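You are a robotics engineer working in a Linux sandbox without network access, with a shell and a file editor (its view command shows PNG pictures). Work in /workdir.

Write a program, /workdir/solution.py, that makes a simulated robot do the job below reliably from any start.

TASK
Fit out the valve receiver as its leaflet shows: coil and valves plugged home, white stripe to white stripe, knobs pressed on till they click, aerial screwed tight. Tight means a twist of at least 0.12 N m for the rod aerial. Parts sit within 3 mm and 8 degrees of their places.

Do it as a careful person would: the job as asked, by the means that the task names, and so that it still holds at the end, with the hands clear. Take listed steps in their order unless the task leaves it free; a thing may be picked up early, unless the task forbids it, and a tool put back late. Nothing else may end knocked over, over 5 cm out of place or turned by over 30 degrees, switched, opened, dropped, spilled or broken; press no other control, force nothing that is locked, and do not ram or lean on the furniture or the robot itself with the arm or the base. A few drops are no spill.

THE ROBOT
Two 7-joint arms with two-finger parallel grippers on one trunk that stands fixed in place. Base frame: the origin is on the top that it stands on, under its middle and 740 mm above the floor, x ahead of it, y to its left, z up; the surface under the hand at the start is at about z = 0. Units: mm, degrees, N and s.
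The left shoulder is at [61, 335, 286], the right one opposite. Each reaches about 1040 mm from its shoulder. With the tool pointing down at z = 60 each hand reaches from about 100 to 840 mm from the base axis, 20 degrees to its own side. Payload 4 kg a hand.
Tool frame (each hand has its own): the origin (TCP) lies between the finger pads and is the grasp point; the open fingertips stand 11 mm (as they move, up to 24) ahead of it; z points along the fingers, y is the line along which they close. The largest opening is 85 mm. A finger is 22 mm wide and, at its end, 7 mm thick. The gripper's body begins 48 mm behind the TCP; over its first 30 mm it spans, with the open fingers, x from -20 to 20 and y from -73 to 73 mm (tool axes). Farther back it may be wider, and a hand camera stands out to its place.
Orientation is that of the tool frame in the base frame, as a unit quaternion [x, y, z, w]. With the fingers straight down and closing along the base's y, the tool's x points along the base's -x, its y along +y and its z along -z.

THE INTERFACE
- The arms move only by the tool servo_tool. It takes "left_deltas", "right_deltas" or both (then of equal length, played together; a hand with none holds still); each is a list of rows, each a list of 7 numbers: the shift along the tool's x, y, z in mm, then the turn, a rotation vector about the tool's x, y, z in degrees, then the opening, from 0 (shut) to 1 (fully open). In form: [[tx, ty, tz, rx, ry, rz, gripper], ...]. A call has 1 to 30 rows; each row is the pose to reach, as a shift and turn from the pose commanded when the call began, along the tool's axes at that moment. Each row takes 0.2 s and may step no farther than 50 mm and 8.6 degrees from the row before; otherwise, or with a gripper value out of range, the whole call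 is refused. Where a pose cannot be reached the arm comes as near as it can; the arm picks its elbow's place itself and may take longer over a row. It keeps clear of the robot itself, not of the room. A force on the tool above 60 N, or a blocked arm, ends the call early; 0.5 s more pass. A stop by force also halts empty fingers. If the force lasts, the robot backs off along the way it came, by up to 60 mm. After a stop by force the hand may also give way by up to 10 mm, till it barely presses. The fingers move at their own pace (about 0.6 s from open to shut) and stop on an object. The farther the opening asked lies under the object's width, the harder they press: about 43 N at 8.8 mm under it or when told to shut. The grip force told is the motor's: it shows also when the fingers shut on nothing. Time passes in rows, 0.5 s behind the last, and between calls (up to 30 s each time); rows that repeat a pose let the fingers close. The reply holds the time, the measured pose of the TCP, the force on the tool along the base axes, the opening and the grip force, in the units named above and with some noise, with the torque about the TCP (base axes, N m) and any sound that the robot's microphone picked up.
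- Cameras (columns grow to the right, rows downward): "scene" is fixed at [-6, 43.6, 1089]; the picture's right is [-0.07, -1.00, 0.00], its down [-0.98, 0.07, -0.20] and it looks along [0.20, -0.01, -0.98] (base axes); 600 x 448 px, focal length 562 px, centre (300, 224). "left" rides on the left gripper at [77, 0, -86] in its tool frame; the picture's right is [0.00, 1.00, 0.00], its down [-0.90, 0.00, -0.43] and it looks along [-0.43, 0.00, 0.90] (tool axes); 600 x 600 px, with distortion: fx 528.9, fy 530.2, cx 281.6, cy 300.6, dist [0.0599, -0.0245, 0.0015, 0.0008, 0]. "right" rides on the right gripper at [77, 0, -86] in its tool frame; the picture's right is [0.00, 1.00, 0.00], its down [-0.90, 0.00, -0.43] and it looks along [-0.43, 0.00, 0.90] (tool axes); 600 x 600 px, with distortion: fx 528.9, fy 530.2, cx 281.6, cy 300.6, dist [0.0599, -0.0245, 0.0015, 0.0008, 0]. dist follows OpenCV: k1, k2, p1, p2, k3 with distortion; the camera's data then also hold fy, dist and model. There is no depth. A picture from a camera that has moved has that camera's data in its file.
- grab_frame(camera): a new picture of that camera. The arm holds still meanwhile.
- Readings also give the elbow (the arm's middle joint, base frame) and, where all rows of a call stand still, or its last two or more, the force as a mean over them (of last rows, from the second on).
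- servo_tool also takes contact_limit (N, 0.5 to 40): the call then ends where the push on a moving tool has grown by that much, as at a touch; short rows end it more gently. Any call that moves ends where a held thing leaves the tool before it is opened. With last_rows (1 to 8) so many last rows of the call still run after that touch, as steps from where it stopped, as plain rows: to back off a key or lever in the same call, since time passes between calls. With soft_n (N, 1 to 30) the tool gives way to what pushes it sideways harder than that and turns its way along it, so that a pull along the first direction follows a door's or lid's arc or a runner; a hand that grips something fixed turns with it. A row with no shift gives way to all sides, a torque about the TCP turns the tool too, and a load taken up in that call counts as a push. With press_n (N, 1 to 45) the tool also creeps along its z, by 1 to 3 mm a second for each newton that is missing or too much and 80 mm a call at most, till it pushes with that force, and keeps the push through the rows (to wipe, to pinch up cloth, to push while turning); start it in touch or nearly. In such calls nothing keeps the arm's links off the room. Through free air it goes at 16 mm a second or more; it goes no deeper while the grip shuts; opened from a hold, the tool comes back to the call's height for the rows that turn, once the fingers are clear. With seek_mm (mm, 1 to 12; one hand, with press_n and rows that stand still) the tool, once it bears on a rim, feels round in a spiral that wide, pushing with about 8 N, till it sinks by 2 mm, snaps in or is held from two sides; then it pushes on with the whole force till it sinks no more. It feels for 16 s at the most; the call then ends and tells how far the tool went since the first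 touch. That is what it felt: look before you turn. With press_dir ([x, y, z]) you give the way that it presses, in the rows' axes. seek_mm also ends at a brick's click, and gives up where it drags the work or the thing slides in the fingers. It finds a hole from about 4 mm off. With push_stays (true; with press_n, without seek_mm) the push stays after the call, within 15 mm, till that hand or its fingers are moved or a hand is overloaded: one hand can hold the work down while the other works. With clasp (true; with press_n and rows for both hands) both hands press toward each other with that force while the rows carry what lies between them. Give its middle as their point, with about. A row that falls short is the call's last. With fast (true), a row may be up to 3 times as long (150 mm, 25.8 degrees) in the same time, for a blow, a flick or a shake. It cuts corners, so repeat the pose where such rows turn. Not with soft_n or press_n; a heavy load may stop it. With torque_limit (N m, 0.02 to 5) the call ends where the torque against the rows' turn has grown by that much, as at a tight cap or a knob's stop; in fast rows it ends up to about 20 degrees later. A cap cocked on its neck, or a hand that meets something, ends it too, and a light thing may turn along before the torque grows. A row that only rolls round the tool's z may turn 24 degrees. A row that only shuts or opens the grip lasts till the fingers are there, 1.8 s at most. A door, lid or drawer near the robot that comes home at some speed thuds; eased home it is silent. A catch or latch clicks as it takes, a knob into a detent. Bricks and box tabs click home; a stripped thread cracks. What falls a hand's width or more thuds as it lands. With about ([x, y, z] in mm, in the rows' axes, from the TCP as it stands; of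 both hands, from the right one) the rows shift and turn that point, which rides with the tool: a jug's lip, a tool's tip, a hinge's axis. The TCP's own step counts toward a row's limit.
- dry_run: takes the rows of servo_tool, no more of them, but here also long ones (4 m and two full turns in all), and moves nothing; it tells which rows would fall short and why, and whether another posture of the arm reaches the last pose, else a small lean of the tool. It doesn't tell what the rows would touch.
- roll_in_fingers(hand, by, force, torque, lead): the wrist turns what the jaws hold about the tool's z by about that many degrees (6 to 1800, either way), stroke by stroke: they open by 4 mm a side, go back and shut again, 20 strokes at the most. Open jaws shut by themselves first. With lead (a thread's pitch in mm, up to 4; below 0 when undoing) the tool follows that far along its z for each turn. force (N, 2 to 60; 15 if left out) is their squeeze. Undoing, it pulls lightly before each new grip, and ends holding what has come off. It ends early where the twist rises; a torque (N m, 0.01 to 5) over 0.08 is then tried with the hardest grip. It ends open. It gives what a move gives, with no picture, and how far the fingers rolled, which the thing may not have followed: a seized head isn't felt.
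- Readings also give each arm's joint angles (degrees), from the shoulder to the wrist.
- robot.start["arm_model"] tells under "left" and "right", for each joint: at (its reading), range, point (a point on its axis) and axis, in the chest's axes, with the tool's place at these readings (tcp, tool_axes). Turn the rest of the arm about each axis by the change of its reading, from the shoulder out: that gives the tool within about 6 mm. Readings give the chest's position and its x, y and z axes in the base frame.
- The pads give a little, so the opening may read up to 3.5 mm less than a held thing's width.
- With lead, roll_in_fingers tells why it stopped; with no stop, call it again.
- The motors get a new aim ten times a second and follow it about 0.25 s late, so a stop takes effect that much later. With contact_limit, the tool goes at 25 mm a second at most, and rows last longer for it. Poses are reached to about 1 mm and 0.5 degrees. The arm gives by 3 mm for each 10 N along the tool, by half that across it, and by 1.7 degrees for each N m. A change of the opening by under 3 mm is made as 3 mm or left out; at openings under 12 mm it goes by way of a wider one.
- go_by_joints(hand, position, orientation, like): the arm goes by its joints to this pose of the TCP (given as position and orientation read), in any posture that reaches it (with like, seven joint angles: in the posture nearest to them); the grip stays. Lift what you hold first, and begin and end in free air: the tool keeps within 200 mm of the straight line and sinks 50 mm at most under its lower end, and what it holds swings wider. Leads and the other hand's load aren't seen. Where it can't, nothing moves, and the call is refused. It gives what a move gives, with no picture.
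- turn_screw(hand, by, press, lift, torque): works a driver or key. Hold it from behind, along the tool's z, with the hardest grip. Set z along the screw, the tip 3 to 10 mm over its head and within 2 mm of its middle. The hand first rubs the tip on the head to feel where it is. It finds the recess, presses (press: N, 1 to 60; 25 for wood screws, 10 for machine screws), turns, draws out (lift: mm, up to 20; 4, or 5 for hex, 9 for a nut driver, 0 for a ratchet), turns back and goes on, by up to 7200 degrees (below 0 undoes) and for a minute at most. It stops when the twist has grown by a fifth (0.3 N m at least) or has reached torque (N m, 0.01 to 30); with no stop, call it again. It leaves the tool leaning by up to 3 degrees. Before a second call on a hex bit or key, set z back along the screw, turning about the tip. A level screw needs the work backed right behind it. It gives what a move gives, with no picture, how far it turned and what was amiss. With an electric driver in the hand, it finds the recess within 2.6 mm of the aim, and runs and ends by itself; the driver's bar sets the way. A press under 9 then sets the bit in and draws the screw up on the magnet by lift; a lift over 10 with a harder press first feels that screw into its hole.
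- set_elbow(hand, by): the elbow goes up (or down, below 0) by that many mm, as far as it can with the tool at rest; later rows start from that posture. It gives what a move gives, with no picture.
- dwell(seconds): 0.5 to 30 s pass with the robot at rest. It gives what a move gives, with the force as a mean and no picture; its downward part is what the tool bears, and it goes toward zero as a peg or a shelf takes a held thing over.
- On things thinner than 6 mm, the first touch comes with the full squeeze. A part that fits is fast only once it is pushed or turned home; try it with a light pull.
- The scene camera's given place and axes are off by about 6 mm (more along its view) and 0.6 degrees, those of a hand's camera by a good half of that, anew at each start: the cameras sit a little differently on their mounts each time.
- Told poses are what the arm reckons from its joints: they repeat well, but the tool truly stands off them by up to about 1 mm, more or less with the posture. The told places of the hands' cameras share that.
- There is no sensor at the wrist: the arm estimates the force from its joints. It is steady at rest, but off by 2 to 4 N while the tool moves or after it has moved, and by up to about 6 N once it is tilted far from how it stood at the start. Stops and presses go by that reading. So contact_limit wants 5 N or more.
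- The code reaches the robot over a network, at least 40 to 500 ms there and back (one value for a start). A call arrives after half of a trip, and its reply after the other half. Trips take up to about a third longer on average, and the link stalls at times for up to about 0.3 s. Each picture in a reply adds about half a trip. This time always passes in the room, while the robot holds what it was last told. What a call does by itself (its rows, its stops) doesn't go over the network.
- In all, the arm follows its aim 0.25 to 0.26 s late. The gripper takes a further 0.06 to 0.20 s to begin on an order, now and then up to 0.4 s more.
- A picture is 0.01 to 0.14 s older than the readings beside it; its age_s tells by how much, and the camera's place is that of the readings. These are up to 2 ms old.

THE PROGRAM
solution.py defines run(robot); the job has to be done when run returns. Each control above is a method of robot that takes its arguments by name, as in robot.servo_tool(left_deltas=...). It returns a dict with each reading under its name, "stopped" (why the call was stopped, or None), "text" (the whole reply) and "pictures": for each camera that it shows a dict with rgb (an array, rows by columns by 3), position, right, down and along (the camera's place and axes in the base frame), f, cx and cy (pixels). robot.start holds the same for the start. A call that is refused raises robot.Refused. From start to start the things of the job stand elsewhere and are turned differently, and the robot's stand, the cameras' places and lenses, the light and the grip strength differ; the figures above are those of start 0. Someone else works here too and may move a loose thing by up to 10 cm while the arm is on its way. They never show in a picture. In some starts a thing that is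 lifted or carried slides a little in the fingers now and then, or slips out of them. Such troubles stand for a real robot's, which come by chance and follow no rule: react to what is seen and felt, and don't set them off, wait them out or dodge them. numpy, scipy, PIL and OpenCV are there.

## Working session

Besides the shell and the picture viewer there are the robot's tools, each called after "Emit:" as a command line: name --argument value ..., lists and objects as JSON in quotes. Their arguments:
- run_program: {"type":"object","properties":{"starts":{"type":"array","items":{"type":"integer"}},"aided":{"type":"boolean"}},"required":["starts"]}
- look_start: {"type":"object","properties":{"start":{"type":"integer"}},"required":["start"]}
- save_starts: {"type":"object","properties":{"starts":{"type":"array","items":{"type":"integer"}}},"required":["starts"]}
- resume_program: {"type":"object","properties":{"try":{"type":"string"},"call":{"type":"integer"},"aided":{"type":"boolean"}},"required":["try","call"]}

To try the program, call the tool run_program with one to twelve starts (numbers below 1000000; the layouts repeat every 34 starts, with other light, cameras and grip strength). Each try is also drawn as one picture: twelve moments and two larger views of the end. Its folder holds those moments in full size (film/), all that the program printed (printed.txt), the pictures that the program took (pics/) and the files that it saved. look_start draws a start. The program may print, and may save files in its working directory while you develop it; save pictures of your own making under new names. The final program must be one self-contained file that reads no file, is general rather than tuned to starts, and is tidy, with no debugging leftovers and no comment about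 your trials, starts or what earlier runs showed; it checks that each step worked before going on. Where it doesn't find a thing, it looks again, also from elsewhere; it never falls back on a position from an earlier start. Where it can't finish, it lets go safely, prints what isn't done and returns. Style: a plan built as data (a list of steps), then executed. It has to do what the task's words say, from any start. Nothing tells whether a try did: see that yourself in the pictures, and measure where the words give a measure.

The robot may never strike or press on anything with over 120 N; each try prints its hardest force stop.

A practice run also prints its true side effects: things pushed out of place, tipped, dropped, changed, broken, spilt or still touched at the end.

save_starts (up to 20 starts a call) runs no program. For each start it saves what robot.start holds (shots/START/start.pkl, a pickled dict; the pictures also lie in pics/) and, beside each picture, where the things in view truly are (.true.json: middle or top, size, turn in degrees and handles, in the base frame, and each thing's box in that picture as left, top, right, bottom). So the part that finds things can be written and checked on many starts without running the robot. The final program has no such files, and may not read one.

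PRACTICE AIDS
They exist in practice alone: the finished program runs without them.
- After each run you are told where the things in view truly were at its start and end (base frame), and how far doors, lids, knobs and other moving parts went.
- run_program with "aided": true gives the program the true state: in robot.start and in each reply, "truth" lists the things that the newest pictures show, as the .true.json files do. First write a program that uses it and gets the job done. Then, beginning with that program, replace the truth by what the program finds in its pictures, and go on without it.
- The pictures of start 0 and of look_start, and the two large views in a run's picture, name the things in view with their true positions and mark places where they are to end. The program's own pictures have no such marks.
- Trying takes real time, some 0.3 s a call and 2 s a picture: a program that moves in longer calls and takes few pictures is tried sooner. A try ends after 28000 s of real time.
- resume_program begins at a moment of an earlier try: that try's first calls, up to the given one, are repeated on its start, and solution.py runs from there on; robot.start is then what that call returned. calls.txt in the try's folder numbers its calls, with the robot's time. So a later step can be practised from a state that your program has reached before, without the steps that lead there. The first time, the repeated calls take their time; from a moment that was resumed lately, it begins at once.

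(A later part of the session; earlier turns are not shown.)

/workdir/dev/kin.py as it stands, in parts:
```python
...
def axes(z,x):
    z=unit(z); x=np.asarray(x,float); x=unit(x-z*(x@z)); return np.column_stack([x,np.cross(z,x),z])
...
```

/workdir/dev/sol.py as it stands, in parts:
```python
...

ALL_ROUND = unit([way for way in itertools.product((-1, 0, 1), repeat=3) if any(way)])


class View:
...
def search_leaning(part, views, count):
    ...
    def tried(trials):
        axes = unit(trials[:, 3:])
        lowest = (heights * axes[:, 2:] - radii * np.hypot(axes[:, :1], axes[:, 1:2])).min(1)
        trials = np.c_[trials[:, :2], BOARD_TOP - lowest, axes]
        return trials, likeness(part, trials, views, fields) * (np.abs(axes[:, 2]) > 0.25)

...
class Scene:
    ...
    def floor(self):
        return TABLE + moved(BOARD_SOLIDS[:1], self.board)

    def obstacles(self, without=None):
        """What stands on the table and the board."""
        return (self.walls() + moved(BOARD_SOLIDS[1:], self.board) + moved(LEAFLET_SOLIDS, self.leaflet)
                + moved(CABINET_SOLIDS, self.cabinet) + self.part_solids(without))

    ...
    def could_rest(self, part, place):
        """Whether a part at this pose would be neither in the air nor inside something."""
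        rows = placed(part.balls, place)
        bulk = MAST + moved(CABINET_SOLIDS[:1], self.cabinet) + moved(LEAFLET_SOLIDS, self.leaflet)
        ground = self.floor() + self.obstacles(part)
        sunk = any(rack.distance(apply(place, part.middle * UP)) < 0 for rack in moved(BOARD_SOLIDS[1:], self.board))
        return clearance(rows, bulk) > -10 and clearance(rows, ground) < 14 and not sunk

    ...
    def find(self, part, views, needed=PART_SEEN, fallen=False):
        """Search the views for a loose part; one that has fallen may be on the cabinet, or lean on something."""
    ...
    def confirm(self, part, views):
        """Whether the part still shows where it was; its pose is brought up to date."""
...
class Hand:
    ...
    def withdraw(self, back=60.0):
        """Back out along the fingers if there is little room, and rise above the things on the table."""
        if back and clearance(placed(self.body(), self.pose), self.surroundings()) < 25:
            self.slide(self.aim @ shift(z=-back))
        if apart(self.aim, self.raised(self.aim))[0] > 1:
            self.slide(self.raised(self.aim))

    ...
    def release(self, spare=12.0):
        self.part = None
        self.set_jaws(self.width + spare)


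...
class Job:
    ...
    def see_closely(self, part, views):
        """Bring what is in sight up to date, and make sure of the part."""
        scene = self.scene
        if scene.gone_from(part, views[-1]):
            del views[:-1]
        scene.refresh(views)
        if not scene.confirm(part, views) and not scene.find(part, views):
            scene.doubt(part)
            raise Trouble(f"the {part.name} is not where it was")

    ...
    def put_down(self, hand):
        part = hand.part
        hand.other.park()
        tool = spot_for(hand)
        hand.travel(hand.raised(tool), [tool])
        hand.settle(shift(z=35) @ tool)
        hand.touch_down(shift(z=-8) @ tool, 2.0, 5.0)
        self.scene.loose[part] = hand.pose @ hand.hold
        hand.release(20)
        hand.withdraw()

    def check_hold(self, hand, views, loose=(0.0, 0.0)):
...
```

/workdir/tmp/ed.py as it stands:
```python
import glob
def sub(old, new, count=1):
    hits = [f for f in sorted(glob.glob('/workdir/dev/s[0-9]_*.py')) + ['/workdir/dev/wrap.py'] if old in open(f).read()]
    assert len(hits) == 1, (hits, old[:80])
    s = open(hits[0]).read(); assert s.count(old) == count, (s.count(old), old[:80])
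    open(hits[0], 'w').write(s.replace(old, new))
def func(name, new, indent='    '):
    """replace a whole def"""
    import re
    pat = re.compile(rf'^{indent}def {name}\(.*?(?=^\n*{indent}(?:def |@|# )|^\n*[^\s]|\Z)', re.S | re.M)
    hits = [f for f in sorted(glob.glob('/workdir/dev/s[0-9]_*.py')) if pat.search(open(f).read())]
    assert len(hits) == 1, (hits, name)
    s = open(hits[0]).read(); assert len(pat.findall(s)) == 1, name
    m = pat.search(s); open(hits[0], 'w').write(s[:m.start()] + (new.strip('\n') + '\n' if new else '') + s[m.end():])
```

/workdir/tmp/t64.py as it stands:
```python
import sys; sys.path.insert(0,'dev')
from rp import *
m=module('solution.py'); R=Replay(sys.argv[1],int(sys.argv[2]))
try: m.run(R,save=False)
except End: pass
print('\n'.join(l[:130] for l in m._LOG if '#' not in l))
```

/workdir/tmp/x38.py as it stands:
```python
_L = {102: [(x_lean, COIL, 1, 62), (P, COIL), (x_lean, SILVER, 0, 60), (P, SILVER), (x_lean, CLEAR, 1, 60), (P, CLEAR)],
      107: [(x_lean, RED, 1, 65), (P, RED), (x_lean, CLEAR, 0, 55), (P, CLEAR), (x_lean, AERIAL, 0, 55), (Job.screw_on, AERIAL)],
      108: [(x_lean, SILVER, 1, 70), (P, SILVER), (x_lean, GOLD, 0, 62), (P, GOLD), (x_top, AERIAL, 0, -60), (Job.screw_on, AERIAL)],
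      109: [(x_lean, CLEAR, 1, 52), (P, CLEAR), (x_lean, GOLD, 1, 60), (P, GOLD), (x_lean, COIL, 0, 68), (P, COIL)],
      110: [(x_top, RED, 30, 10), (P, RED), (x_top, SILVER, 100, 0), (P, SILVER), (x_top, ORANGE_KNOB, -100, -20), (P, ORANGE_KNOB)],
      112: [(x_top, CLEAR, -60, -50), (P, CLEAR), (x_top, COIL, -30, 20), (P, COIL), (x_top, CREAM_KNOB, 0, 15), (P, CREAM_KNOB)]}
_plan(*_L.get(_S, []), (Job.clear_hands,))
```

```bash
cd /workdir && cat dev/s7_grasp.py; cat dev/mk.py
```

```text
# ---------------------------------------------------------------------------------------------
# Choosing where and how to hold
# ---------------------------------------------------------------------------------------------

APPROACH = 60.0
SLANTS = (0, 12, -12, 24, -24, 36, -36)  # of the hand against a part that it takes from the side
SHOVE_GAP = 7.0  # between a part's end and the fingers that come down beside it
SHOVE_LEANS = [(0, 0)] + [lean for angle in (14, -14, 28, -28) for lean in ((angle, 0), (0, angle))]
STAGE = np.array([350.0, 0.0, 275.0])  # where the hands meet


@dataclass
class Grasp:
    hand: Hand
    tool: np.ndarray
    width: float
    opening: float
    cost: float
    shove: np.ndarray = None  # where set, the shut fingertips only make this move against the part
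    rolls: bool = False  # whether they then press on its back, and not against its end

    def above(self):
        """Where the straight approach along the fingers begins."""
        return self.tool @ shift(z=-APPROACH)

    def hover(self):
        return shift(z=max(30.0, CRUISE + 25 - self.above()[2, 3])) @ self.above()

    def stops(self):
        return [self.hover(), self.above(), self.tool]

    def way(self):
        """Poses that the hand passes as it comes down and as it lifts the part."""
        return ([between(self.tool, self.above(), share) for share in (0.15, 0.3, 0.6, 1)]
                + [between(self.above(), self.hover(), share) for share in (0.25, 0.5, 1)]
                + [shift(z=rise) @ self.tool for rise in (12, 25, 50, 100)])


def grip_pose(height, azimuth, pitch, depth, width):
    """The tool's pose on a part: from above at pitch 0, from the side at 90, the tips so deep past its axis."""
    return shift(z=height) @ turn(z=azimuth) @ turn(y=180 + pitch) @ shift(z=depth - fingertip(width))


def crown_grip(part, azimuth, pitch=0.0):
    width = part.width(part.crown, part.crown + 37)
    return grip_pose(part.crown + 8, azimuth, pitch, 8, width), width


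def side_grip(part, height, roll, lean, side, depth):
    width = part.width(height - 11, height + 11)
    return grip_pose(height, roll + 180 * side, (90 + lean) * (1 - 2 * side), depth, width), width


def grips_on(part, place, anywhere):
    """Ways to hold a resting part: their awkwardness, the tool's pose and the width between the pads."""
    if upright(place) or (part.kind == "knob" and not lying(place)):
        place = place if upright(place) else part.turned_over(place)
        for azimuth, pitch, rise in itertools.product(range(0, 360, 15), (0, 8, -8, 16, -16, 24, -24), (0, 3, 6)):
            grip, width = crown_grip(part, azimuth, pitch)
            yield abs(pitch) / 2 + 2 * rise, place @ shift(z=rise) @ grip, width
        return
    place = frame(place[:3, 3], place[:3, 2], UP)
    heights = np.arange(6, part.length - 12, 12) if anywhere else part.waist + np.array([0, -4, 3])
    rolls = SLANTS if lying(place) else range(-180, 180, 20)
    for height, roll, lean, side, depth in itertools.product(heights, rolls, SLANTS, (0, 1), (10, 7, 4)):
        grip, width = side_grip(part, height, roll, lean, side, depth)
        off = abs(height - part.middle) / 10 if anywhere else abs(height - part.waist) / 3
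        yield off + (abs(roll) + abs(lean)) / 6 + (10 - depth) / 2 + (1 - side), place @ grip, width


def crowding(gap, wanted):
    """The cost of having less room than is wanted; without end where there is none."""
    return np.where(gap > 0.7, 30 * np.clip(1 - gap / wanted, 0, 1) ** 2, np.inf)


def detour(hand, tool, before):
    """Prefers the nearer arm, and a grasp like the one that a hand is already set for."""
    reach = (np.linalg.norm(tool[:3, 3] - hand.arm.shoulder) / 170) ** 2
    if before is None:
        return reach
    return reach + (min(8.0, sum(apart(before.tool, tool)) / 8) if hand is before.hand else 14.0)


def first_feasible(grasps, things, failed):
    """The least awkward of the grasps that has not failed yet and that its arm can make, or None."""
    best = None
    for grasp in grasps:
        grasp.cost += 4 * sum(other.hand is grasp.hand for other in failed)
    for grasp in sorted(grasps, key=lambda grasp: grasp.cost)[:600]:
        if best and grasp.cost > best.cost:
            break
        if any(other.hand is grasp.hand and max(apart(other.tool, grasp.tool)) < 13 for other in failed):
            continue
        grasp.cost += crowding(clearance(placed(hand_balls(round(grasp.opening)), grasp.way()), things, 10).min(), 8.0)
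        if grasp.cost < (best.cost if best else np.inf) and grasp.hand.can_pass(grasp.stops()):
            best = grasp
    return best


def things_around(part, hand):
    return hand.scene.obstacles(part) + MAST + hand.arm.base() + hand.other.arm.base()


def best_grasp(part, place, hands, anywhere, failed, before):
    """The best grasp on a loose part that one of the hands can make with room to spare, or None."""
    floor, things = hands[0].scene.floor(), things_around(part, hands[0])
    grips, grasps = list(grips_on(part, place, anywhere)), []
    for width in {grip[2] for grip in grips}:
        costs, tools, _ = map(np.array, zip(*(grip for grip in grips if grip[2] == width)))
        costs = costs + crowding(clearance(placed(hand_balls(round(width)), tools), floor, 4), 3.0)
        costs = costs + crowding(clearance(placed(balls(PALM), tools), moved(part.solids, place), 6), 5.0)
        tools, costs = tools[costs < np.inf], costs[costs < np.inf]
        for spare in (20, 13, 8) if len(tools) else ():
            body = placed(hand_balls(round(width + spare)), tools)
            totals = (costs + 60 / spare + crowding(clearance(body, things, 10), 8.0)
                      + crowding(clearance(body, floor, 4), 2.0))
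            grasps += [Grasp(hand, tool, width, width + spare, total + detour(hand, tool, before))
                       for hand in hands for tool, total, near in zip(tools, totals, hand.arm.reaches(tools))
                       if near and total < np.inf]
    return first_feasible(grasps, things, failed)


def freeing_move(part, place, way, hands, things):
    """How far a lying part should go along a direction to give the fingers room, and the room that it gives."""
    distances = np.arange(0, 91, 6.0)
    places = np.array([pose(distance * way) @ place for distance in distances])
    gaps = clearance(placed(part.balls, places), things, 10)
    free = np.minimum.accumulate(gaps) > min(gaps[0], 0) - 1.5
    grips, widths = zip(*(side_grip(part, part.waist, roll, lean, side, 10)
                          for roll, lean, side in itertools.product((0, 12, -12), (0, 24, -24), (0, 1))))
    tools = places[free, None] @ np.array(grips)
    rooms = clearance(placed(hand_balls(round(widths[0] + 13)), tools), things, 12)
    rooms = np.where(np.any([hand.arm.reaches(tools) for hand in hands], 0), rooms, -30).max(1)
    best = np.argmax(rooms - distances[free] / 20)
    return distances[best] * (rooms[best] > rooms[0] + 2), rooms[best]


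def shoves_on(part, place, way, distance, half):
    """Ways to move a lying part with fingertips that are twice half long: awkwardness, their place and their move."""
    along = way @ place[:3, 2]
    if abs(along) > 0.5:
        rows = placed(part.balls, place)
        end = apply(place, part.length * (along < 0) * UP)
        tips = end + way * ((rows[:, :3] @ way).min() - end @ way - half - SHOVE_GAP)
        yield distance / 10, np.r_[tips[:2], max(end[2] - 5, rows[:, 2].min() + 4)], distance + SHOVE_GAP
        return
    for height, ahead in itertools.product(range(12, round(part.length) - 18, 10), (-3, 3)):
        top, rolled = apply(place, (part.width(height - 8, height + 8) / 2, 0, height)), min(half - ahead, distance)
        yield 4 * distance / rolled + abs(height - part.middle) / 5, top + ahead * way, 2 * rolled


def best_shove(part, place, hands, failed, before):
    """The best way to move a lying part that is hemmed in out into the open, or None."""
    things, place, grasps = things_around(part, hands[0]), frame(place[:3, 3], place[:3, 2], UP), []
    for axis, sense in itertools.product((1, 2), (1, -1)):
        way = sense * unit(place[:3, axis] * (1, 1, 0))
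        distance, room = freeing_move(part, place, way, hands, things)
        for yaw, lean in itertools.product(range(0, 360, 90), SHOVE_LEANS if distance else ()):
            for cost, tips, move in shoves_on(part, place, way, distance, 7 if yaw % 180 else 11):
                tool = frame(tips, -UP, way) @ turn(z=yaw) @ turn(*lean) @ shift(z=-fingertip(0))
                passed = [pose(share * move * way) @ tool for share in (0, 0.5, 1)]
                gap = clearance(placed(hand_balls(0), passed), things, 6).min()
                cost += 0.7 * (12 - room) + math.hypot(*lean) / 4.5 + crowding(gap, 5.0)
                grasps += [Grasp(hand, tool, 0, 0, cost + detour(hand, tool, before), move * way, axis == 1)
                           for hand in hands if cost < np.inf and hand.arm.reaches(np.array(passed)).all()]
    return first_feasible(grasps, things, failed)


def meetings(giver):
    """Poses of the giver at which the two hands would stand in a V, the held part's crown towards the taker."""
    fingers, crown = inverse(giver.hold)[:3, 2], -UP
    down = fingers + crown if lying(giver.hold) else inverse(giver.hold)[:3, :3] @ (-1, giver.sign, 0)
    part_v = frame(giver.held_at() * UP, fingers - crown, down)
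    for swing, lean in sorted(itertools.product((0, 15, -15), repeat=2), key=lambda pair: np.abs(pair).sum()):
        stage_v = frame(STAGE, (0, -giver.sign, 0), -UP) @ turn(x=swing) @ turn(y=lean)
        yield stage_v @ inverse(part_v) @ inverse(giver.hold)


def taking(giver, giver_pose, facing=(1, 0, 0)):
    """The best grasp on the crown of the part that the giver holds at this pose, or None."""
    taker, part, place = giver.other, giver.part, giver_pose @ giver.hold
    hand, solids = moved(finger_solids(giver.width) + PALM, giver_pose), giver.scene.solids() + MAST
    grasps = []
    for azimuth in range(0, 360, 15):
        grip, width = crown_grip(part, azimuth)
        grasp = Grasp(taker, place @ grip, width, width + 24, 0)
        way = [grasp.tool @ shift(z=-back) for back in (0, 15, 30, 60)]
        gap = min(clearance(placed(hand_balls(round(opening)), way), hand + solids, 20).min()
                  for opening in (width, grasp.opening))
        grasp.cost = crowding(gap, 15.0) + angle_between(grasp.tool[:3, 0], facing) / 10
        grasps.append(grasp)
    return next((grasp for grasp in sorted(grasps, key=lambda grasp: grasp.cost) if grasp.cost < np.inf
                 and taker.posture([grasp.tool @ shift(z=-part.length - 15), grasp.tool], solids) is not None), None)


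def roomiest(hand, tools, opening, part, height):
    """The tool's pose at a part's place that has the most room and that the arm reaches from so high above."""
    scene = hand.scene
    others = scene.part_solids(part) + moved(LEAFLET_SOLIDS, scene.leaflet) + MAST + hand.arm.base()

    def awkwardness(tool):
        way = [shift(z=rise) @ tool for rise in (0, 15, 30, 60, 90)]
        gap = clearance(placed(hand_balls(round(opening)), way), others, 15).min()
        return 30 * (1 - gap / 15) + angle_between(tool[:3, 0], heading(hand.arm.outward(tool[:3, 3]))) / 40

    for tool in sorted(tools, key=awkwardness):
        if hand.posture([shift(z=height) @ tool, tool], hand.beyond_own_arm()) is not None:
            return tool
    raise Trouble(f"the {hand.side} arm does not reach the place of the {part.name}")


def upright_over(hand, part, height, opening):
    """The tool's pose on the axis of a part in its place, the fingertips at a height on it."""
    tips = hand.scene.seat(part) @ shift(z=height + fingertip(opening))
    return roomiest(hand, [tips @ turn(z=yaw) @ turn(y=180) for yaw in range(0, 360, 15)], opening + 12, part, 50)


def spot_for(hand):
    """The tool's pose for laying the held part on a free spot of the board, or standing it if held lengthwise."""
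    part, scene, choices = hand.part, hand.scene, []
    back = -inverse(hand.hold)[:3, 2]
    rest = inverse(frame((0, 0, 0), back * (1, 1, 0), UP)) if lying(hand.hold) else turn(x=180 * (back[2] < 0))
    rest = shift(*-apply(rest, part.middle * UP)[:2]) @ rest
    rest = shift(z=BOARD_TOP - (placed(part.balls, rest) @ (0, 0, 1, -1)).min()) @ rest
    body = np.vstack([hand.body()[::3], hand_balls(round(hand.width + 20))[::3],
                      placed(balls([box((-38, -38, 5), (38, 38, 20), 7)]), hand.hold)])
    things = scene.obstacles() + MAST + hand.arm.base() + hand.other.solids()
    for x, y in itertools.product(range(-125, 126, 25), range(-330, 331, 30)):
        tools = np.array([scene.board @ shift(x, y) @ turn(z=yaw) @ rest @ inverse(hand.hold)
                          for yaw in range(0, 360, 45)])
        gaps = clearance(placed(body, tools), things, 30)
        choices += [(abs(x) / 40 + abs(y) / 30 - gap, tool) for gap, tool in zip(gaps, tools)
                    if gap > 3 and hand.arm.reaches(tool)]
    for _, tool in sorted(choices, key=lambda choice: choice[0]):
        if hand.posture([hand.raised(tool), tool], hand.beyond_own_arm()) is not None:
            return tool
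    raise Trouble(f"there is no free spot for the {part.name}")
import glob,sys
src=''.join(open(f).read() for f in sorted(glob.glob('/workdir/dev/s[0-9]_*.py')))
open('/workdir/dev/sol.py','w').write(src)
mode=sys.argv[1] if len(sys.argv)>1 else ''
wrap=open('/workdir/dev/wrap.py').read()
if len(sys.argv)>2: wrap=wrap.replace('#EXP\n',open('/workdir/dev/exp.py').read()+open(sys.argv[2]).read())
dev=src+wrap
open('/workdir/dev/soldev.py','w').write(dev)
if mode=='dev': open('/workdir/solution.py','w').write(dev)
if mode=='final': open('/workdir/solution.py','w').write(src)
```

```bash
cd /workdir/tmp && cat > e92.py <<'EOF'
from ed import *
sub('''        ground = self.floor() + self.obstacles(part)
''','''        bulk += self.floor() if abs(place[2, 2]) > LEANING else []
        ground = self.floor() + self.obstacles(part)
''')
sub("(np.abs(axes[:, 2]) > 0.25)", "(np.abs(axes[:, 2]) > LEANING)")
sub('''if any(way)])
''','''if any(way)])
LEANING = 0.25  # the slope of a part's axis from which it no longer lies flat
''')
sub('''        hand.release(20)
        hand.withdraw()
''','''        hand.release(20)
        hand.withdraw(0)
''')
sub('''        if not scene.confirm(part, views) and not scene.find(part, views):
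''','''        fallen = LEANING < abs(scene.loose[part][2, 2]) < 0.98
        if not scene.confirm(part, views) and not scene.find(part, views, fallen=fallen):
''')
EOF
python e92.py && cd .. && python dev/mk.py dev tmp/x38.py && awk 'length>120' dev/sol.py; cd tmp && python t64.py runs/038_start102 60 2>&1 | tail -5; grep -n "search_any_tilt" ../dev/*.py
```

```text
Traceback (most recent call last):
  File "/workdir/tmp/t64.py", line 2, in <module>
    from rp import *
ModuleNotFoundError: No module named 'rp'
```

```bash
cd /workdir && python tmp/t64.py runs/038_start102 60 2>&1 | tail -5
```

```text
  81.3   find gold valve True 0.52 [ 320.  -328.    24.9] [   0 -100    0]
  81.3   find cream knob True 0.53 [453.3 219.5   9.2] [ -3  -2 100]
  81.3   find silver valve True 0.51 [410.3 250.1  22.4] [-88  48   5]
  81.3   find clear valve True 0.39 [262.7 316.1  23.5] [ 70 -71   9]
  81.3 > clear_hands 
```

Emit:
run_program --starts '[102,107,108,109]' --aided true

```text
start 102: the program ran to its end; ended at 539 s after 1217 calls; force stops 0; side effects: vr coil is still touched; picture: runs/041_start102/film.png
truly, at the start (base frame, mm): receiver cabinet middle [239.0, -116.0, 46.0], turned 170.0 degrees; green coil middle [420.0, -230.0, 25.0], turned 116.0 degrees; red valve middle [202.0, 335.0, 24.0], turned -22.0 degrees; gold valve middle [321.0, -365.0, 24.0], turned -178.0 degrees; silver valve middle [374.0, 271.0, 26.0], turned -101.0 degrees; clear valve middle [295.0, 285.0, 28.0], turned 54.0 degrees; small cream knob middle [454.0, 221.0, 19.0], turned 24.0 degrees; large orange knob middle [413.0, -357.0, 19.0], turned 14.0 degrees; rod aerial middle [231.0, -281.0, 88.0], turned 90.0 degrees; valve receiver leaflet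 middle [591.0, -51.0, 133.0], turned -89.0 degrees; beige work board middle [311.0, -36.0, 17.0], turned -90.0 degrees
truly, at the end (base frame, mm): receiver cabinet middle [239.0, -116.0, 46.0], turned 170.0 degrees; green coil middle [221.0, -45.0, 265.0], turned 105.0 degrees; red valve middle [202.0, 335.0, 24.0], turned -22.0 degrees; gold valve middle [321.0, -365.0, 24.0], turned -178.0 degrees; silver valve middle [374.0, 271.0, 26.0], turned -101.0 degrees; clear valve middle [295.0, 285.0, 28.0], turned 54.0 degrees; small cream knob middle [454.0, 221.0, 19.0], turned 24.0 degrees; large orange knob middle [413.0, -357.0, 19.0], turned 14.0 degrees; rod aerial middle [231.0, -281.0, 88.0], turned 90.0 degrees; beige work board middle [311.0, -36.0, 17.0], turned -90.0 degrees; valve receiver leaflet middle [591.0, -51.0, 133.0], turned -89.0 degrees; folded yellow t-shirt middle [67.0, -655.0, 31.0], turned -89.0 degrees; folded yellow t-shirt middle [70.0, -651.0, 10.0], turned -91.0 degrees
[168] x: leaned green coil [267.5 -15.2  52.2] [  8.7  46.  -88.3]
[172] Trouble: the right arm finds no free way.
[175] Trouble: the right arm finds no free way.
[384] The left arm has touched something.
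[384] Trouble: the left arm finds no free way.
[395] The left arm has touched something.
[395] Trouble: the left arm finds no free way.
[406] The left arm has touched something.
[406] Trouble: the left arm finds no free way.
[429] The left arm has touched something.
[429] Trouble: the left arm finds no free way.
[440] The left arm has touched something.
[440] Trouble: the left arm finds no free way.
[452] The left arm has touched something.
[452] Trouble: the left arm finds no free way.
[463] The left arm has touched something.
[463] Trouble: the left arm finds no free way.
[486] The left arm has touched something.
[486] Trouble: the left arm finds no free way.
[497] The left arm has touched something.
[497] Trouble: the left arm finds no free way.
[509] The left arm has touched something.
[509] Trouble: the left arm finds no free way.
[509] Not done: x; x; x; x; x; x.
cpu 225 t 509

start 107: the program ran to its end; ended at 839 s after 277 calls; force stops 0; side effects: none; picture: runs/041_start107/film.png
truly, at the start (base frame, mm): receiver cabinet middle [234.0, -64.0, 49.0], turned -95.0 degrees; green coil middle [250.0, -343.0, 25.0], turned -103.0 degrees; red valve middle [193.0, 283.0, 24.0], turned 126.0 degrees; gold valve middle [434.0, -314.0, 24.0], turned 129.0 degrees; silver valve middle [435.0, 20.0, 26.0], turned -97.0 degrees; clear valve middle [376.0, 286.0, 28.0], turned 73.0 degrees; small cream knob middle [277.0, 281.0, 19.0], turned 132.0 degrees; large orange knob middle [341.0, -349.0, 19.0], turned 49.0 degrees; rod aerial middle [231.0, -281.0, 88.0], turned 90.0 degrees; valve receiver leaflet middle [599.0, -44.0, 133.0], turned -90.0 degrees; beige work board middle [311.0, -36.0, 17.0], turned -90.0 degrees
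truly, at the end (base frame, mm): receiver cabinet middle [233.0, -64.0, 49.0], turned -96.0 degrees; green coil middle [249.0, -346.0, 25.0], turned -105.0 degrees; red valve middle [273.0, -5.0, 124.0], turned -96.0 degrees; gold valve middle [434.0, -313.0, 24.0], turned 131.0 degrees; silver valve middle [435.0, 20.0, 26.0], turned -97.0 degrees; clear valve middle [255.0, -190.0, 133.0], turned -96.0 degrees; small cream knob middle [277.0, 281.0, 19.0], turned 132.0 degrees; large orange knob middle [341.0, -349.0, 19.0], turned 49.0 degrees; rod aerial middle [181.0, -183.0, 142.0], turned 173.0 degrees; folded yellow t-shirt middle [67.0, -655.0, 31.0], turned -89.0 degrees; folded yellow t-shirt middle [70.0, -651.0, 10.0], turned -91.0 degrees
[151] x: leaned red valve [343.9 -61.5  51. ] [ 42.   -3.5 -90.7]
[349] Trouble: the left arm finds no free way.
[349] Trouble: the left arm finds no free way.
[373] x: no leaning place
[444] Trouble: the clear valve has shifted in the right hand.
[545] x: no leaning place
[839] The receiver is fitted out.
cpu 91 t 839

start 108: the program ran to its end; ended at 468 s after 127 calls; force stops 0; side effects: none; picture: runs/041_start108/film.png
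truly, at the start (base frame, mm): receiver cabinet middle [283.0, -45.0, 49.0], turned -87.0 degrees; green coil middle [495.0, -163.0, 25.0], turned -62.0 degrees; red valve middle [197.0, 156.0, 24.0], turned -115.0 degrees; gold valve middle [500.0, -347.0, 24.0], turned -37.0 degrees; silver valve middle [395.0, 64.0, 26.0], turned 21.0 degrees; clear valve middle [519.0, 187.0, 28.0], turned 18.0 degrees; small cream knob middle [482.0, 237.0, 19.0], turned 2.0 degrees; large orange knob middle [298.0, -443.0, 19.0], turned -98.0 degrees; rod aerial middle [281.0, -331.0, 88.0], turned 90.0 degrees; beige work board middle [361.0, -86.0, 17.0], turned -90.0 degrees; valve receiver leaflet middle [644.0, -105.0, 133.0], turned -91.0 degrees
truly, at the end (base frame, mm): receiver cabinet middle [283.0, -45.0, 49.0], turned -87.0 degrees; green coil middle [495.0, -163.0, 25.0], turned -62.0 degrees; red valve middle [197.0, 156.0, 24.0], turned -115.0 degrees; gold valve middle [500.0, -347.0, 24.0], turned -37.0 degrees; silver valve middle [190.0, -98.0, 52.0], turned 175.0 degrees; clear valve middle [519.0, 187.0, 28.0], turned 18.0 degrees; small cream knob middle [482.0, 237.0, 19.0], turned 2.0 degrees; large orange knob middle [298.0, -443.0, 19.0], turned -98.0 degrees; rod aerial middle [281.0, -331.0, 88.0], turned 90.0 degrees; beige work board middle [361.0, -86.0, 17.0], turned -90.0 degrees
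[150] x: leaned silver valve [185.  -99.3  56.2] [-34.   -1.6 -94. ]
[300] Trouble: the silver valve is not where it was.
[459] Trouble: the right arm finds no free way.
[459] Trouble: the right arm finds no free way.
[459] Trouble: the right arm finds no free way.
[459] Trouble: the right arm finds no free way.
[459] Trouble: the right arm finds no free way.
[459] Trouble: the right arm finds no free way.
[459] Trouble: the right arm finds no free way.
[459] Trouble: the right arm finds no free way.
[459] Trouble: the right arm finds no free way.
[459] Trouble: the right arm finds no free way.
[459] Trouble: the right arm finds no free way.
[459] Not done: x; x; x; x; x; x.
cpu 324 t 459

start 109: the program ran to its end; ended at 873 s after 355 calls; force stops 0; side effects: none; picture: runs/041_start109/film.png
truly, at the start (base frame, mm): receiver cabinet middle [285.0, 49.0, 49.0], turned 97.0 degrees; green coil middle [451.0, -275.0, 25.0], turned 129.0 degrees; red valve middle [198.0, 329.0, 24.0], turned 10.0 degrees; gold valve middle [479.0, -106.0, 24.0], turned 55.0 degrees; silver valve middle [468.0, 303.0, 26.0], turned -55.0 degrees; clear valve middle [398.0, 208.0, 28.0], turned -110.0 degrees; small cream knob middle [491.0, 212.0, 19.0], turned -36.0 degrees; large orange knob middle [395.0, -333.0, 19.0], turned 6.0 degrees; rod aerial middle [281.0, -231.0, 88.0], turned 90.0 degrees; beige work board middle [361.0, 14.0, 17.0], turned -90.0 degrees; valve receiver leaflet middle [643.0, 105.0, 133.0], turned -89.0 degrees
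truly, at the end (base frame, mm): receiver cabinet middle [285.0, 49.0, 49.0], turned 97.0 degrees; green coil middle [267.0, -78.0, 119.0], turned 97.0 degrees; red valve middle [199.0, 329.0, 24.0], turned 11.0 degrees; gold valve middle [251.0, 45.0, 124.0], turned 97.0 degrees; silver valve middle [468.0, 303.0, 26.0], turned -58.0 degrees; clear valve middle [235.0, 167.0, 133.0], turned 97.0 degrees; small cream knob middle [491.0, 212.0, 19.0], turned -36.0 degrees; large orange knob middle [395.0, -333.0, 19.0], turned 6.0 degrees; rod aerial middle [281.0, -231.0, 88.0], turned 90.0 degrees; folded yellow t-shirt middle [117.0, -605.0, 31.0], turned -89.0 degrees; folded yellow t-shirt middle [120.0, -601.0, 10.0], turned -91.0 degrees
[166] The left arm has touched something.
[166] x: leaned clear valve [408.8 -26.3  54.6] [ 61.2   7.3 -78.7]
[168] The left arm has touched something.
[169] The left arm has touched something.
[171] The left arm has touched something.
[314] Trouble: the clear valve has shifted in the left hand.
[425] x: leaned gold valve [ 346.9 -145.5   48.1] [  5.9 -49.5 -86.7]
[550] Trouble: the gold valve is not where it was.
[778] x: no leaning place
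[873] The receiver is fitted out.
cpu 158 t 873
```

```bash
cd /workdir && tmp/L 041 102 165 180 200 | head -30; echo ......; tmp/L 041 102 330 396 220 | cut -c1-220 | head -90
```

```text
 165.6 #45 servo r [266.2 4.4 73.6] J [95 76 45 65 -5 102 -144] F [0.5 0.8 0.3] w 31.3 37.7 tz -0.13 
 168.3 #46 servo r [266.5 4.2 43.3] J [95 79 44 64 -7 100 -145] F [3.6 -0.8 0.] w 31.3 37.5 tz -0.29 {'cl': 6.0}
 168.3 PRINT x: leaned green coil [267.5 -15.2 52.2] [8.7 46. -88.3]
 169.5 #47 servo r [266.5 4.2 43.3] J [95 79 44 64 -7 100 -145] F [3.6 -0.9 0.3] w 51.5 0.1 tz -0.29 
 170.6 #48 servo r [255.7 56.7 70.7] J [92 81 44 48 -7 113 -146] F [0.3 -0.1 -0.1] w 51.5 0.1 tz -0.05 
 171.8 #49 servo r [255.6 57.3 165.2] J [94 72 46 50 -2 118 -142] F [1.2 -1.4 -2.3] w 51.5 0.2 tz -0.3 
 171.8 > push_home green coil
 171.8 > pick_up green coil
 171.8 > find_again green coil
 171.8 TROUBLE the right arm finds no free way
 171.8 PRINT Trouble: the right arm finds no free way.
 171.8 > recover 
 174.6 #50 servo r [255.6 58.4 172.7] J [94 72 46 50 -1 117 -141] F [1.1 0.1 -0.6] w 51.5 0.1 tz -0.3 
 174.6 > push_home green coil
 174.6 > pick_up green coil
 174.6 > find_again green coil
 174.6 TROUBLE the right arm finds no free way
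 174.6 PRINT Trouble: the right arm finds no free way.
 174.6 > recover 
 177.3 #51 servo r [255.8 59.5 178.7] J [94 71 47 51 -1 117 -141] F [0.2 2.6 -2.4] w 51.5 0.1 tz -0.19 
 177.3 > push_home green coil
 177.3 > pick_up green coil
 177.3 > find_again green coil
......
 331.0 #87 go_by l [379.3 23. 244.8] J [2 38 -2 113 -68 79 134] F [-1.1 -1.4 -0.1] w 49.3 0.0 tz -0.05 
 331.0 #88 pic left
 332.5 #89 go_by l [300.3 40.8 245.] J [0 33 -2 128 -68 77 144] F [0.4 -1.4 0.] w 49.3 0.1 tz -0.25 
 332.5 #90 pic left
 332.5 confirm_cabinet 0.71 [238.2 -117.3 86.4 -1.4 -0.2 169.4]
 332.5 confirm orange knob True 0.46 [411.8 -357.1 9.5] [0 -3 100]
 332.5 confirm rod aerial True 0.47 [230.2 -280.5 25.5] [-1 0 100]
 332.5 confirm gold valve True 0.48 [320. -329.3 24.6] [-1 -100 -1]
 332.5 confirm green coil False 0.21 [280.9 -29.7 87.3] [-17 38 -91]
 332.5 confirm green coil False 0.21 [280.9 -29.7 87.3] [-17 38 -91]
 332.5 find green coil True 0.32 [266.3 -34.6 81.8] [7 49 -87]
 332.5 choose_grasp green coil left cost 20 w 29/49 at [269.3 -13. 74.] lean 84 on part [15. 0.5 17.7]
 332.5 #91 dry every row is in reach
 332.5 #92 dry every row is in reach
 332.5 #93 dry every row is in reach
 332.5 > look_twice 
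 352.4 #94 go_by l [289.1 88.2 237.2] J [-1 39 12 133 -65 88 -14] F [-0.3 0. 1.4] w 49.3 0.1 tz -0.08 
 361.1 #95 go_by l [288.5 125.2 244.6] J [-2 46 25 137 -62 100 -171] F [-0.3 -2.4 0.4] w 49.3 0.0 tz -0.07 
 361.1 #96 pic left
 362.7 #97 go_by l [277.5 45.8 245.1] J [13 46 24 142 -76 99 -171] F [-0.2 -1.1 0.9] w 49.3 0.0 tz -0.12 
 362.7 #98 pic left
 362.7 confirm_cabinet 0.61 [238.4 -116.6 86.3 -1.5 -0.3 169.5]
 362.7 confirm orange knob True 0.48 [412.1 -355.2 9.6] [0 -3 100]
 362.7 confirm rod aerial True 0.48 [230.8 -279.3 25.6] [-1 0 100]
 362.7 confirm gold valve True 0.40 [320.3 -328. 24.6] [0 -100 -1]
 362.7 confirm green coil True 0.34 [265.9 -34.3 81.3] [7 49 -87]
 362.7 confirm green coil True 0.34 [265.9 -34.3 81.3] [7 49 -87]
 362.7 choose_grasp green coil left cost 20 w 29/49 at [269. -12.7 73.5] lean 84 on part [15. 0.5 17.7]
 367.6 #99 servo l [277.6 45.9 245.] J [13 46 24 142 -76 99 -171] F [-0.1 -1. 1.1] w 49.3 0.0 tz -0.13 
 369.4 #100 servo l [277.4 46.4 79.7] J [10 77 17 132 -83 98 -150] F [0.3 -1.4 -0.1] w 49.3 0.1 tz -0.12 
 369.4 #101 pic left
 369.4 confirm_cabinet 0.58 [238.2 -117. 86. -1.6 -0.2 169.5]
 369.4 confirm orange knob True 0.48 [412.1 -355.2 9.6] [0 -3 100]
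 369.4 confirm rod aerial True 0.44 [230.3 -281.3 24.] [-1 -1 100]
 369.4 confirm gold valve True 0.35 [320.3 -328. 24.6] [0 -100 -1]
 369.4 confirm green coil True 0.39 [265.8 -33.4 82.4] [7 48 -88]
 369.4 confirm green coil True 0.39 [265.8 -33.4 82.4] [7 48 -88]
 369.4 choose_grasp green coil left cost 22 w 29/49 at [268.7 -13.9 77.6] lean 85 on part [15. 0.5 13.7]
 374.9 #102 servo l [276.9 45.6 82.5] J [10 78 16 132 -83 99 -150] F [-0.4 -1.3 -0.1] w 49.3 0.0 tz -0.24 
 378.0 #103 servo l [268.6 -13.6 77.9] J [17 78 9 133 -94 97 -151] F [0.3 -2. 1.4] w 49.3 0.1 tz -0.19 {'cl': 8}
 379.2 #104 servo l [268.6 -13.6 78.] J [17 78 9 133 -94 97 -151] F [0.3 -2.2 1.5] w 29.4 37.5 tz -0.18 
 380.7 #105 servo l [269. -13.6 102.6] J [17 74 10 135 -93 98 -153] F [-1.3 -1. -0.2] w 29.4 37.8 tz -0.17 
 384.1 #106 servo l [262.2 -18.2 102.4] J [-25 88 -41 134 -90 34 -149] F [0. 0.1 1.3] w 29.4 38.0 tz -0.09 the left upper arm leant on something, up to 49 N hardest press of base, trunk or arm so far: 48 N stops so far: 
 384.1 PRINT The left arm has touched something.
 384.1 > hand_over left
 384.1 #107 pic left
 384.1 check_hold left [5.7 -0.4 19.7] [-90.6 -0.9 -42.4]
 384.1 REFUSED go_by_joints it found no way there; nothing moved
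 384.1 #109 dry every row is in reach
 384.1 REFUSED go_by_joints it found no way there; nothing moved
 384.1 #111 dry every row is in reach
 384.1 REFUSED go_by_joints it found no way there; nothing moved
 384.1 #113 dry every row is in reach
 384.1 REFUSED go_by_joints it found no way there; nothing moved
 384.1 #115 dry every row is in reach
 384.1 REFUSED go_by_joints it found no way there; nothing moved
 384.1 #117 dry every row is in reach
 384.1 REFUSED go_by_joints it found no way there; nothing moved
 384.1 #119 dry every row is in reach
 384.1 REFUSED go_by_joints it found no way there; nothing moved
 384.1 #121 dry every row is in reach
 384.1 REFUSED go_by_joints it found no way there; nothing moved
 384.1 #123 dry every row is in reach
 384.1 REFUSED go_by_joints it found no way there; nothing moved
 384.1 #125 dry every row is in reach
 384.1 REFUSED go_by_joints it found no way there; nothing moved
 384.1 #127 dry every row is in reach
 384.1 REFUSED go_by_joints it found no way there; nothing moved
 384.1 #129 dry every row is in reach
 384.1 REFUSED go_by_joints it found no way there; nothing moved
 384.1 #131 dry every row is in reach
 384.1 REFUSED go_by_joints it found no way there; nothing moved
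 384.1 #133 dry every row is in reach
 384.1 REFUSED go_by_joints it found no way there; nothing moved
 384.1 #135 dry every row is in reach
 384.1 REFUSED go_by_joints it found no way there; nothing moved
 384.1 #137 dry every row is in reach
 384.1 REFUSED go_by_joints it found no way there; nothing moved
 384.1 #139 dry every row is in reach
 384.1 REFUSED go_by_joints it found no way there; nothing moved
 384.1 #141 dry every row is in reach
 384.1 REFUSED go_by_joints it found no way there; nothing moved
 384.1 #143 dry every row is in reach
 384.1 REFUSED go_by_joints it found no way there; nothing moved
 384.1 #145 dry every row is in reach
 384.1 REFUSED go_by_joints it found no way there; nothing moved
 384.1 #147 dry every row is in reach
 384.1 REFUSED go_by_joints it found no way there; nothing moved
 384.1 #149 dry every row is in reach
 384.1 REFUSED go_by_joints it found no way there; nothing moved
```

```bash
cd /workdir && tmp/L 041 108 255 305 200 | cut -c1-200| tail -40; echo ......; tmp/L 041 108 425 460 200 | cut -c1-200 | head -60
```

```text
 256.8 #76 go_by l [397.2 49.6 384.1] J [55 2 -10 104 42 61 -81] F [3.5 0.3 4.] w 85.2 0.0 tz -0.15 
 256.8 #77 pic left
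 256.8 confirm_cabinet 0.77 [284.5 -43.4 91.8 -1.8 -2.1 -86.3]
 256.8 confirm orange knob True 0.69 [297.9 -438.9 10.] [0 -2 100]
 256.8 confirm green coil True 0.44 [522.6 -149. 27.3] [-92 -39 3]
 256.8 confirm gold valve True 0.42 [474.7 -373.2 28.6] [66 74 -10]
 256.8 confirm cream knob True 0.55 [481.9 237.9 10.8] [-3 -2 100]
 256.8 confirm clear valve True 0.43 [527.1 231.6 24.6] [-20 -97 11]
 256.8 find silver valve False -
 256.8 find silver valve False -
 256.8 find silver valve True 0.20 [676.3 490.4 86.1] [-100 -1 7]
 256.8 > close_in silver valve
 256.8 choose_grasp silver valve left cost 37 (array([0.4, -28. , -0.]), True) w 0/0 at [625.7 481.7 128.3] lean 28 on part [-38.8 8.1 53.4]
 289.1 #78 servo l [397.3 49.8 384.1] J [54 2 -10 104 42 61 -81] F [3.5 0.3 4.] w 0.0 33.8 tz -0.15 
 289.1 #79 dry every row is in reach
 289.1 #80 dry every row is in reach
 289.1 #81 dry every row is in reach
 289.1 > look_twice 
 298.1 #82 go_by l [545.6 452.6 244.5] J [2 29 -1 86 30 69 74] F [0.9 -1.1 3.5] w 0.0 34.5 tz -0.13 
 298.1 #83 pic left
 299.9 #84 go_by l [626.1 453.4 244.4] J [2 40 -1 68 29 76 79] F [-0.5 1.9 4.8] w 0.0 34.9 tz 0.01 
 299.9 #85 pic left
 299.9 confirm silver valve False 0.06 [676.3 490.4 86.1] [-100 -1 7]
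 299.9 find silver valve False 0.06 [676.3 490.4 86.1] [-100 -1 7]
 299.9 confirm silver valve False 0.06 [676.3 490.4 86.1] [-100 -1 7]
 299.9 find silver valve False 0.06 [676.3 490.4 86.1] [-100 -1 7]
 299.9 TROUBLE the silver valve is not where it was
 299.9 PRINT Trouble: the silver valve is not where it was.
 299.9 > recover 
 305.0 #86 servo l [626.1 425. 297.8] J [4 38 -1 60 29 85 81] F [2. 2.5 1.9] w 0.0 34.4 tz -0.11 
 305.0 > push_home silver valve
 305.0 > pick_up silver valve
 305.0 > find_again silver valve
......
 443.4 #115 go_by l [350.2 335.1 329.6] J [4 -2 5 105 0 78 0] F [2.2 -2. 2.3] w 85.2 0.0 tz -0.1 
 444.6 #116 servo r [351. -505. 330.3] J [-29 4 2 98 0 78 1] F [0.8 -0.6 0.8] w 49.2 0.1 tz 0.2 
 444.6 #117 dry every row is in reach
 444.6 #118 dry er); short by 290.0 mm and 37.0 degrees; another posture of the arm reaches the last pose)
 444.6 #119 dry er); short by 288.0 mm and 38.0 degrees; another posture of the arm reaches the last pose)
 444.6 > look_twice 
 454.4 #120 go_by r [123.6 -170.4 299.6] J [137 12 -1 131 32 93 -159] F [2.9 -2.4 -1.3] w 49.2 0.1 tz 0.31 
 455.7 #121 go_by r [123.4 -170.6 245.] J [137 20 -2 135 32 82 -166] F [2.2 -1.4 2.2] w 49.2 0.0 tz 0.34 
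 455.7 #122 pic right
 459.0 #123 go_by r [131.1 -90.9 245.] J [162 31 48 127 32 68 -139] F [1.4 -4.3 -0.5] w 49.2 0.0 tz 0.6 
 459.0 #124 pic right
 459.0 confirm_cabinet 0.78 [283.6 -44.2 89.2 0.7 -0.2 -86.9]
 459.0 confirm rod aerial True 0.55 [281.9 -332.1 20.3] [0 0 100]
 459.0 confirm gold valve True 0.56 [471. -373.1 27.6] [70 71 -8]
 459.0 confirm silver valve False 0.24 [203.6 -97.7 94.7] [-29 3 -96]
 459.0 confirm silver valve False 0.24 [203.6 -97.7 94.7] [-29 3 -96]
 459.0 find silver valve True 0.27 [228.7 -195.6 90.] [0 100 4]
 459.0 choose_grasp silver valve right cost 21 w 29/49 at [226.2 -183.6 102.4] lean 25 on part [-12. 2.5 12.5]
 459.0 #125 dry ody; short by 103.0 mm and 84.0 degrees; another posture of the arm reaches the last pose)
 459.0 #126 dry ody; short by 132.0 mm and 84.0 degrees; another posture of the arm reaches the last pose)
 459.0 #127 dry ody; short by 182.0 mm and 83.0 degrees; another posture of the arm reaches the last pose)
 459.0 > look_twice 
 459.0 TROUBLE the right arm finds no free way
 459.0 PRINT Trouble: the right arm finds no free way.
 459.0 > recover 
 459.0 > push_home silver valve
 459.0 > pick_up silver valve
 459.0 > close_in silver valve
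 459.0 choose_grasp silver valve left cost 19 w 29/49 at [225.3 -189.2 106.3] lean 12 on part [-16. 3.4 7.]
 459.0 TROUBLE the right arm finds no free way
 459.0 PRINT Trouble: the right arm finds no free way.
 459.0 > recover 
 459.0 > push_home silver valve
 459.0 > pick_up silver valve
 459.0 > close_in silver valve
 459.0 choose_grasp silver valve left cost 19 w 29/49 at [225.3 -189.2 106.3] lean 12 on part [-16. 3.4 7.]
 459.0 TROUBLE the right arm finds no free way
 459.0 PRINT Trouble: the right arm finds no free way.
 459.0 > recover 
 459.0 TROUBLE the right arm finds no free way
 459.0 > push_home silver valve
 459.0 > pick_up silver valve
 459.0 > close_in silver valve
 459.0 choose_grasp silver valve left cost 19 w 29/49 at [225.3 -189.2 106.3] lean 12 on part [-16. 3.4 7.]
 459.0 TROUBLE the right arm finds no free way
 459.0 PRINT Trouble: the right arm finds no free way.
 459.0 > recover 
 459.0 > push_home silver valve
 459.0 > pick_up silver valve
 459.0 > close_in silver valve
 459.0 choose_grasp silver valve left cost 19 w 29/49 at [225.3 -189.2 106.3] lean 12 on part [-16. 3.4 7.]
 459.0 TROUBLE the right arm finds no free way
 459.0 PRINT Trouble: the right arm finds no free way.
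 459.0 > recover 
 459.0 > push_home silver valve
 459.0 > pick_up silver valve
 459.0 > close_in silver valve
 459.0 choose_grasp silver valve left cost 19 w 29/49 at [225.3 -189.2 106.3] lean 12 on part [-16. 3.4 7.]
 459.0 TROUBLE the right arm finds no free way
 459.0 PRINT Trouble: the right arm finds no free way.
```

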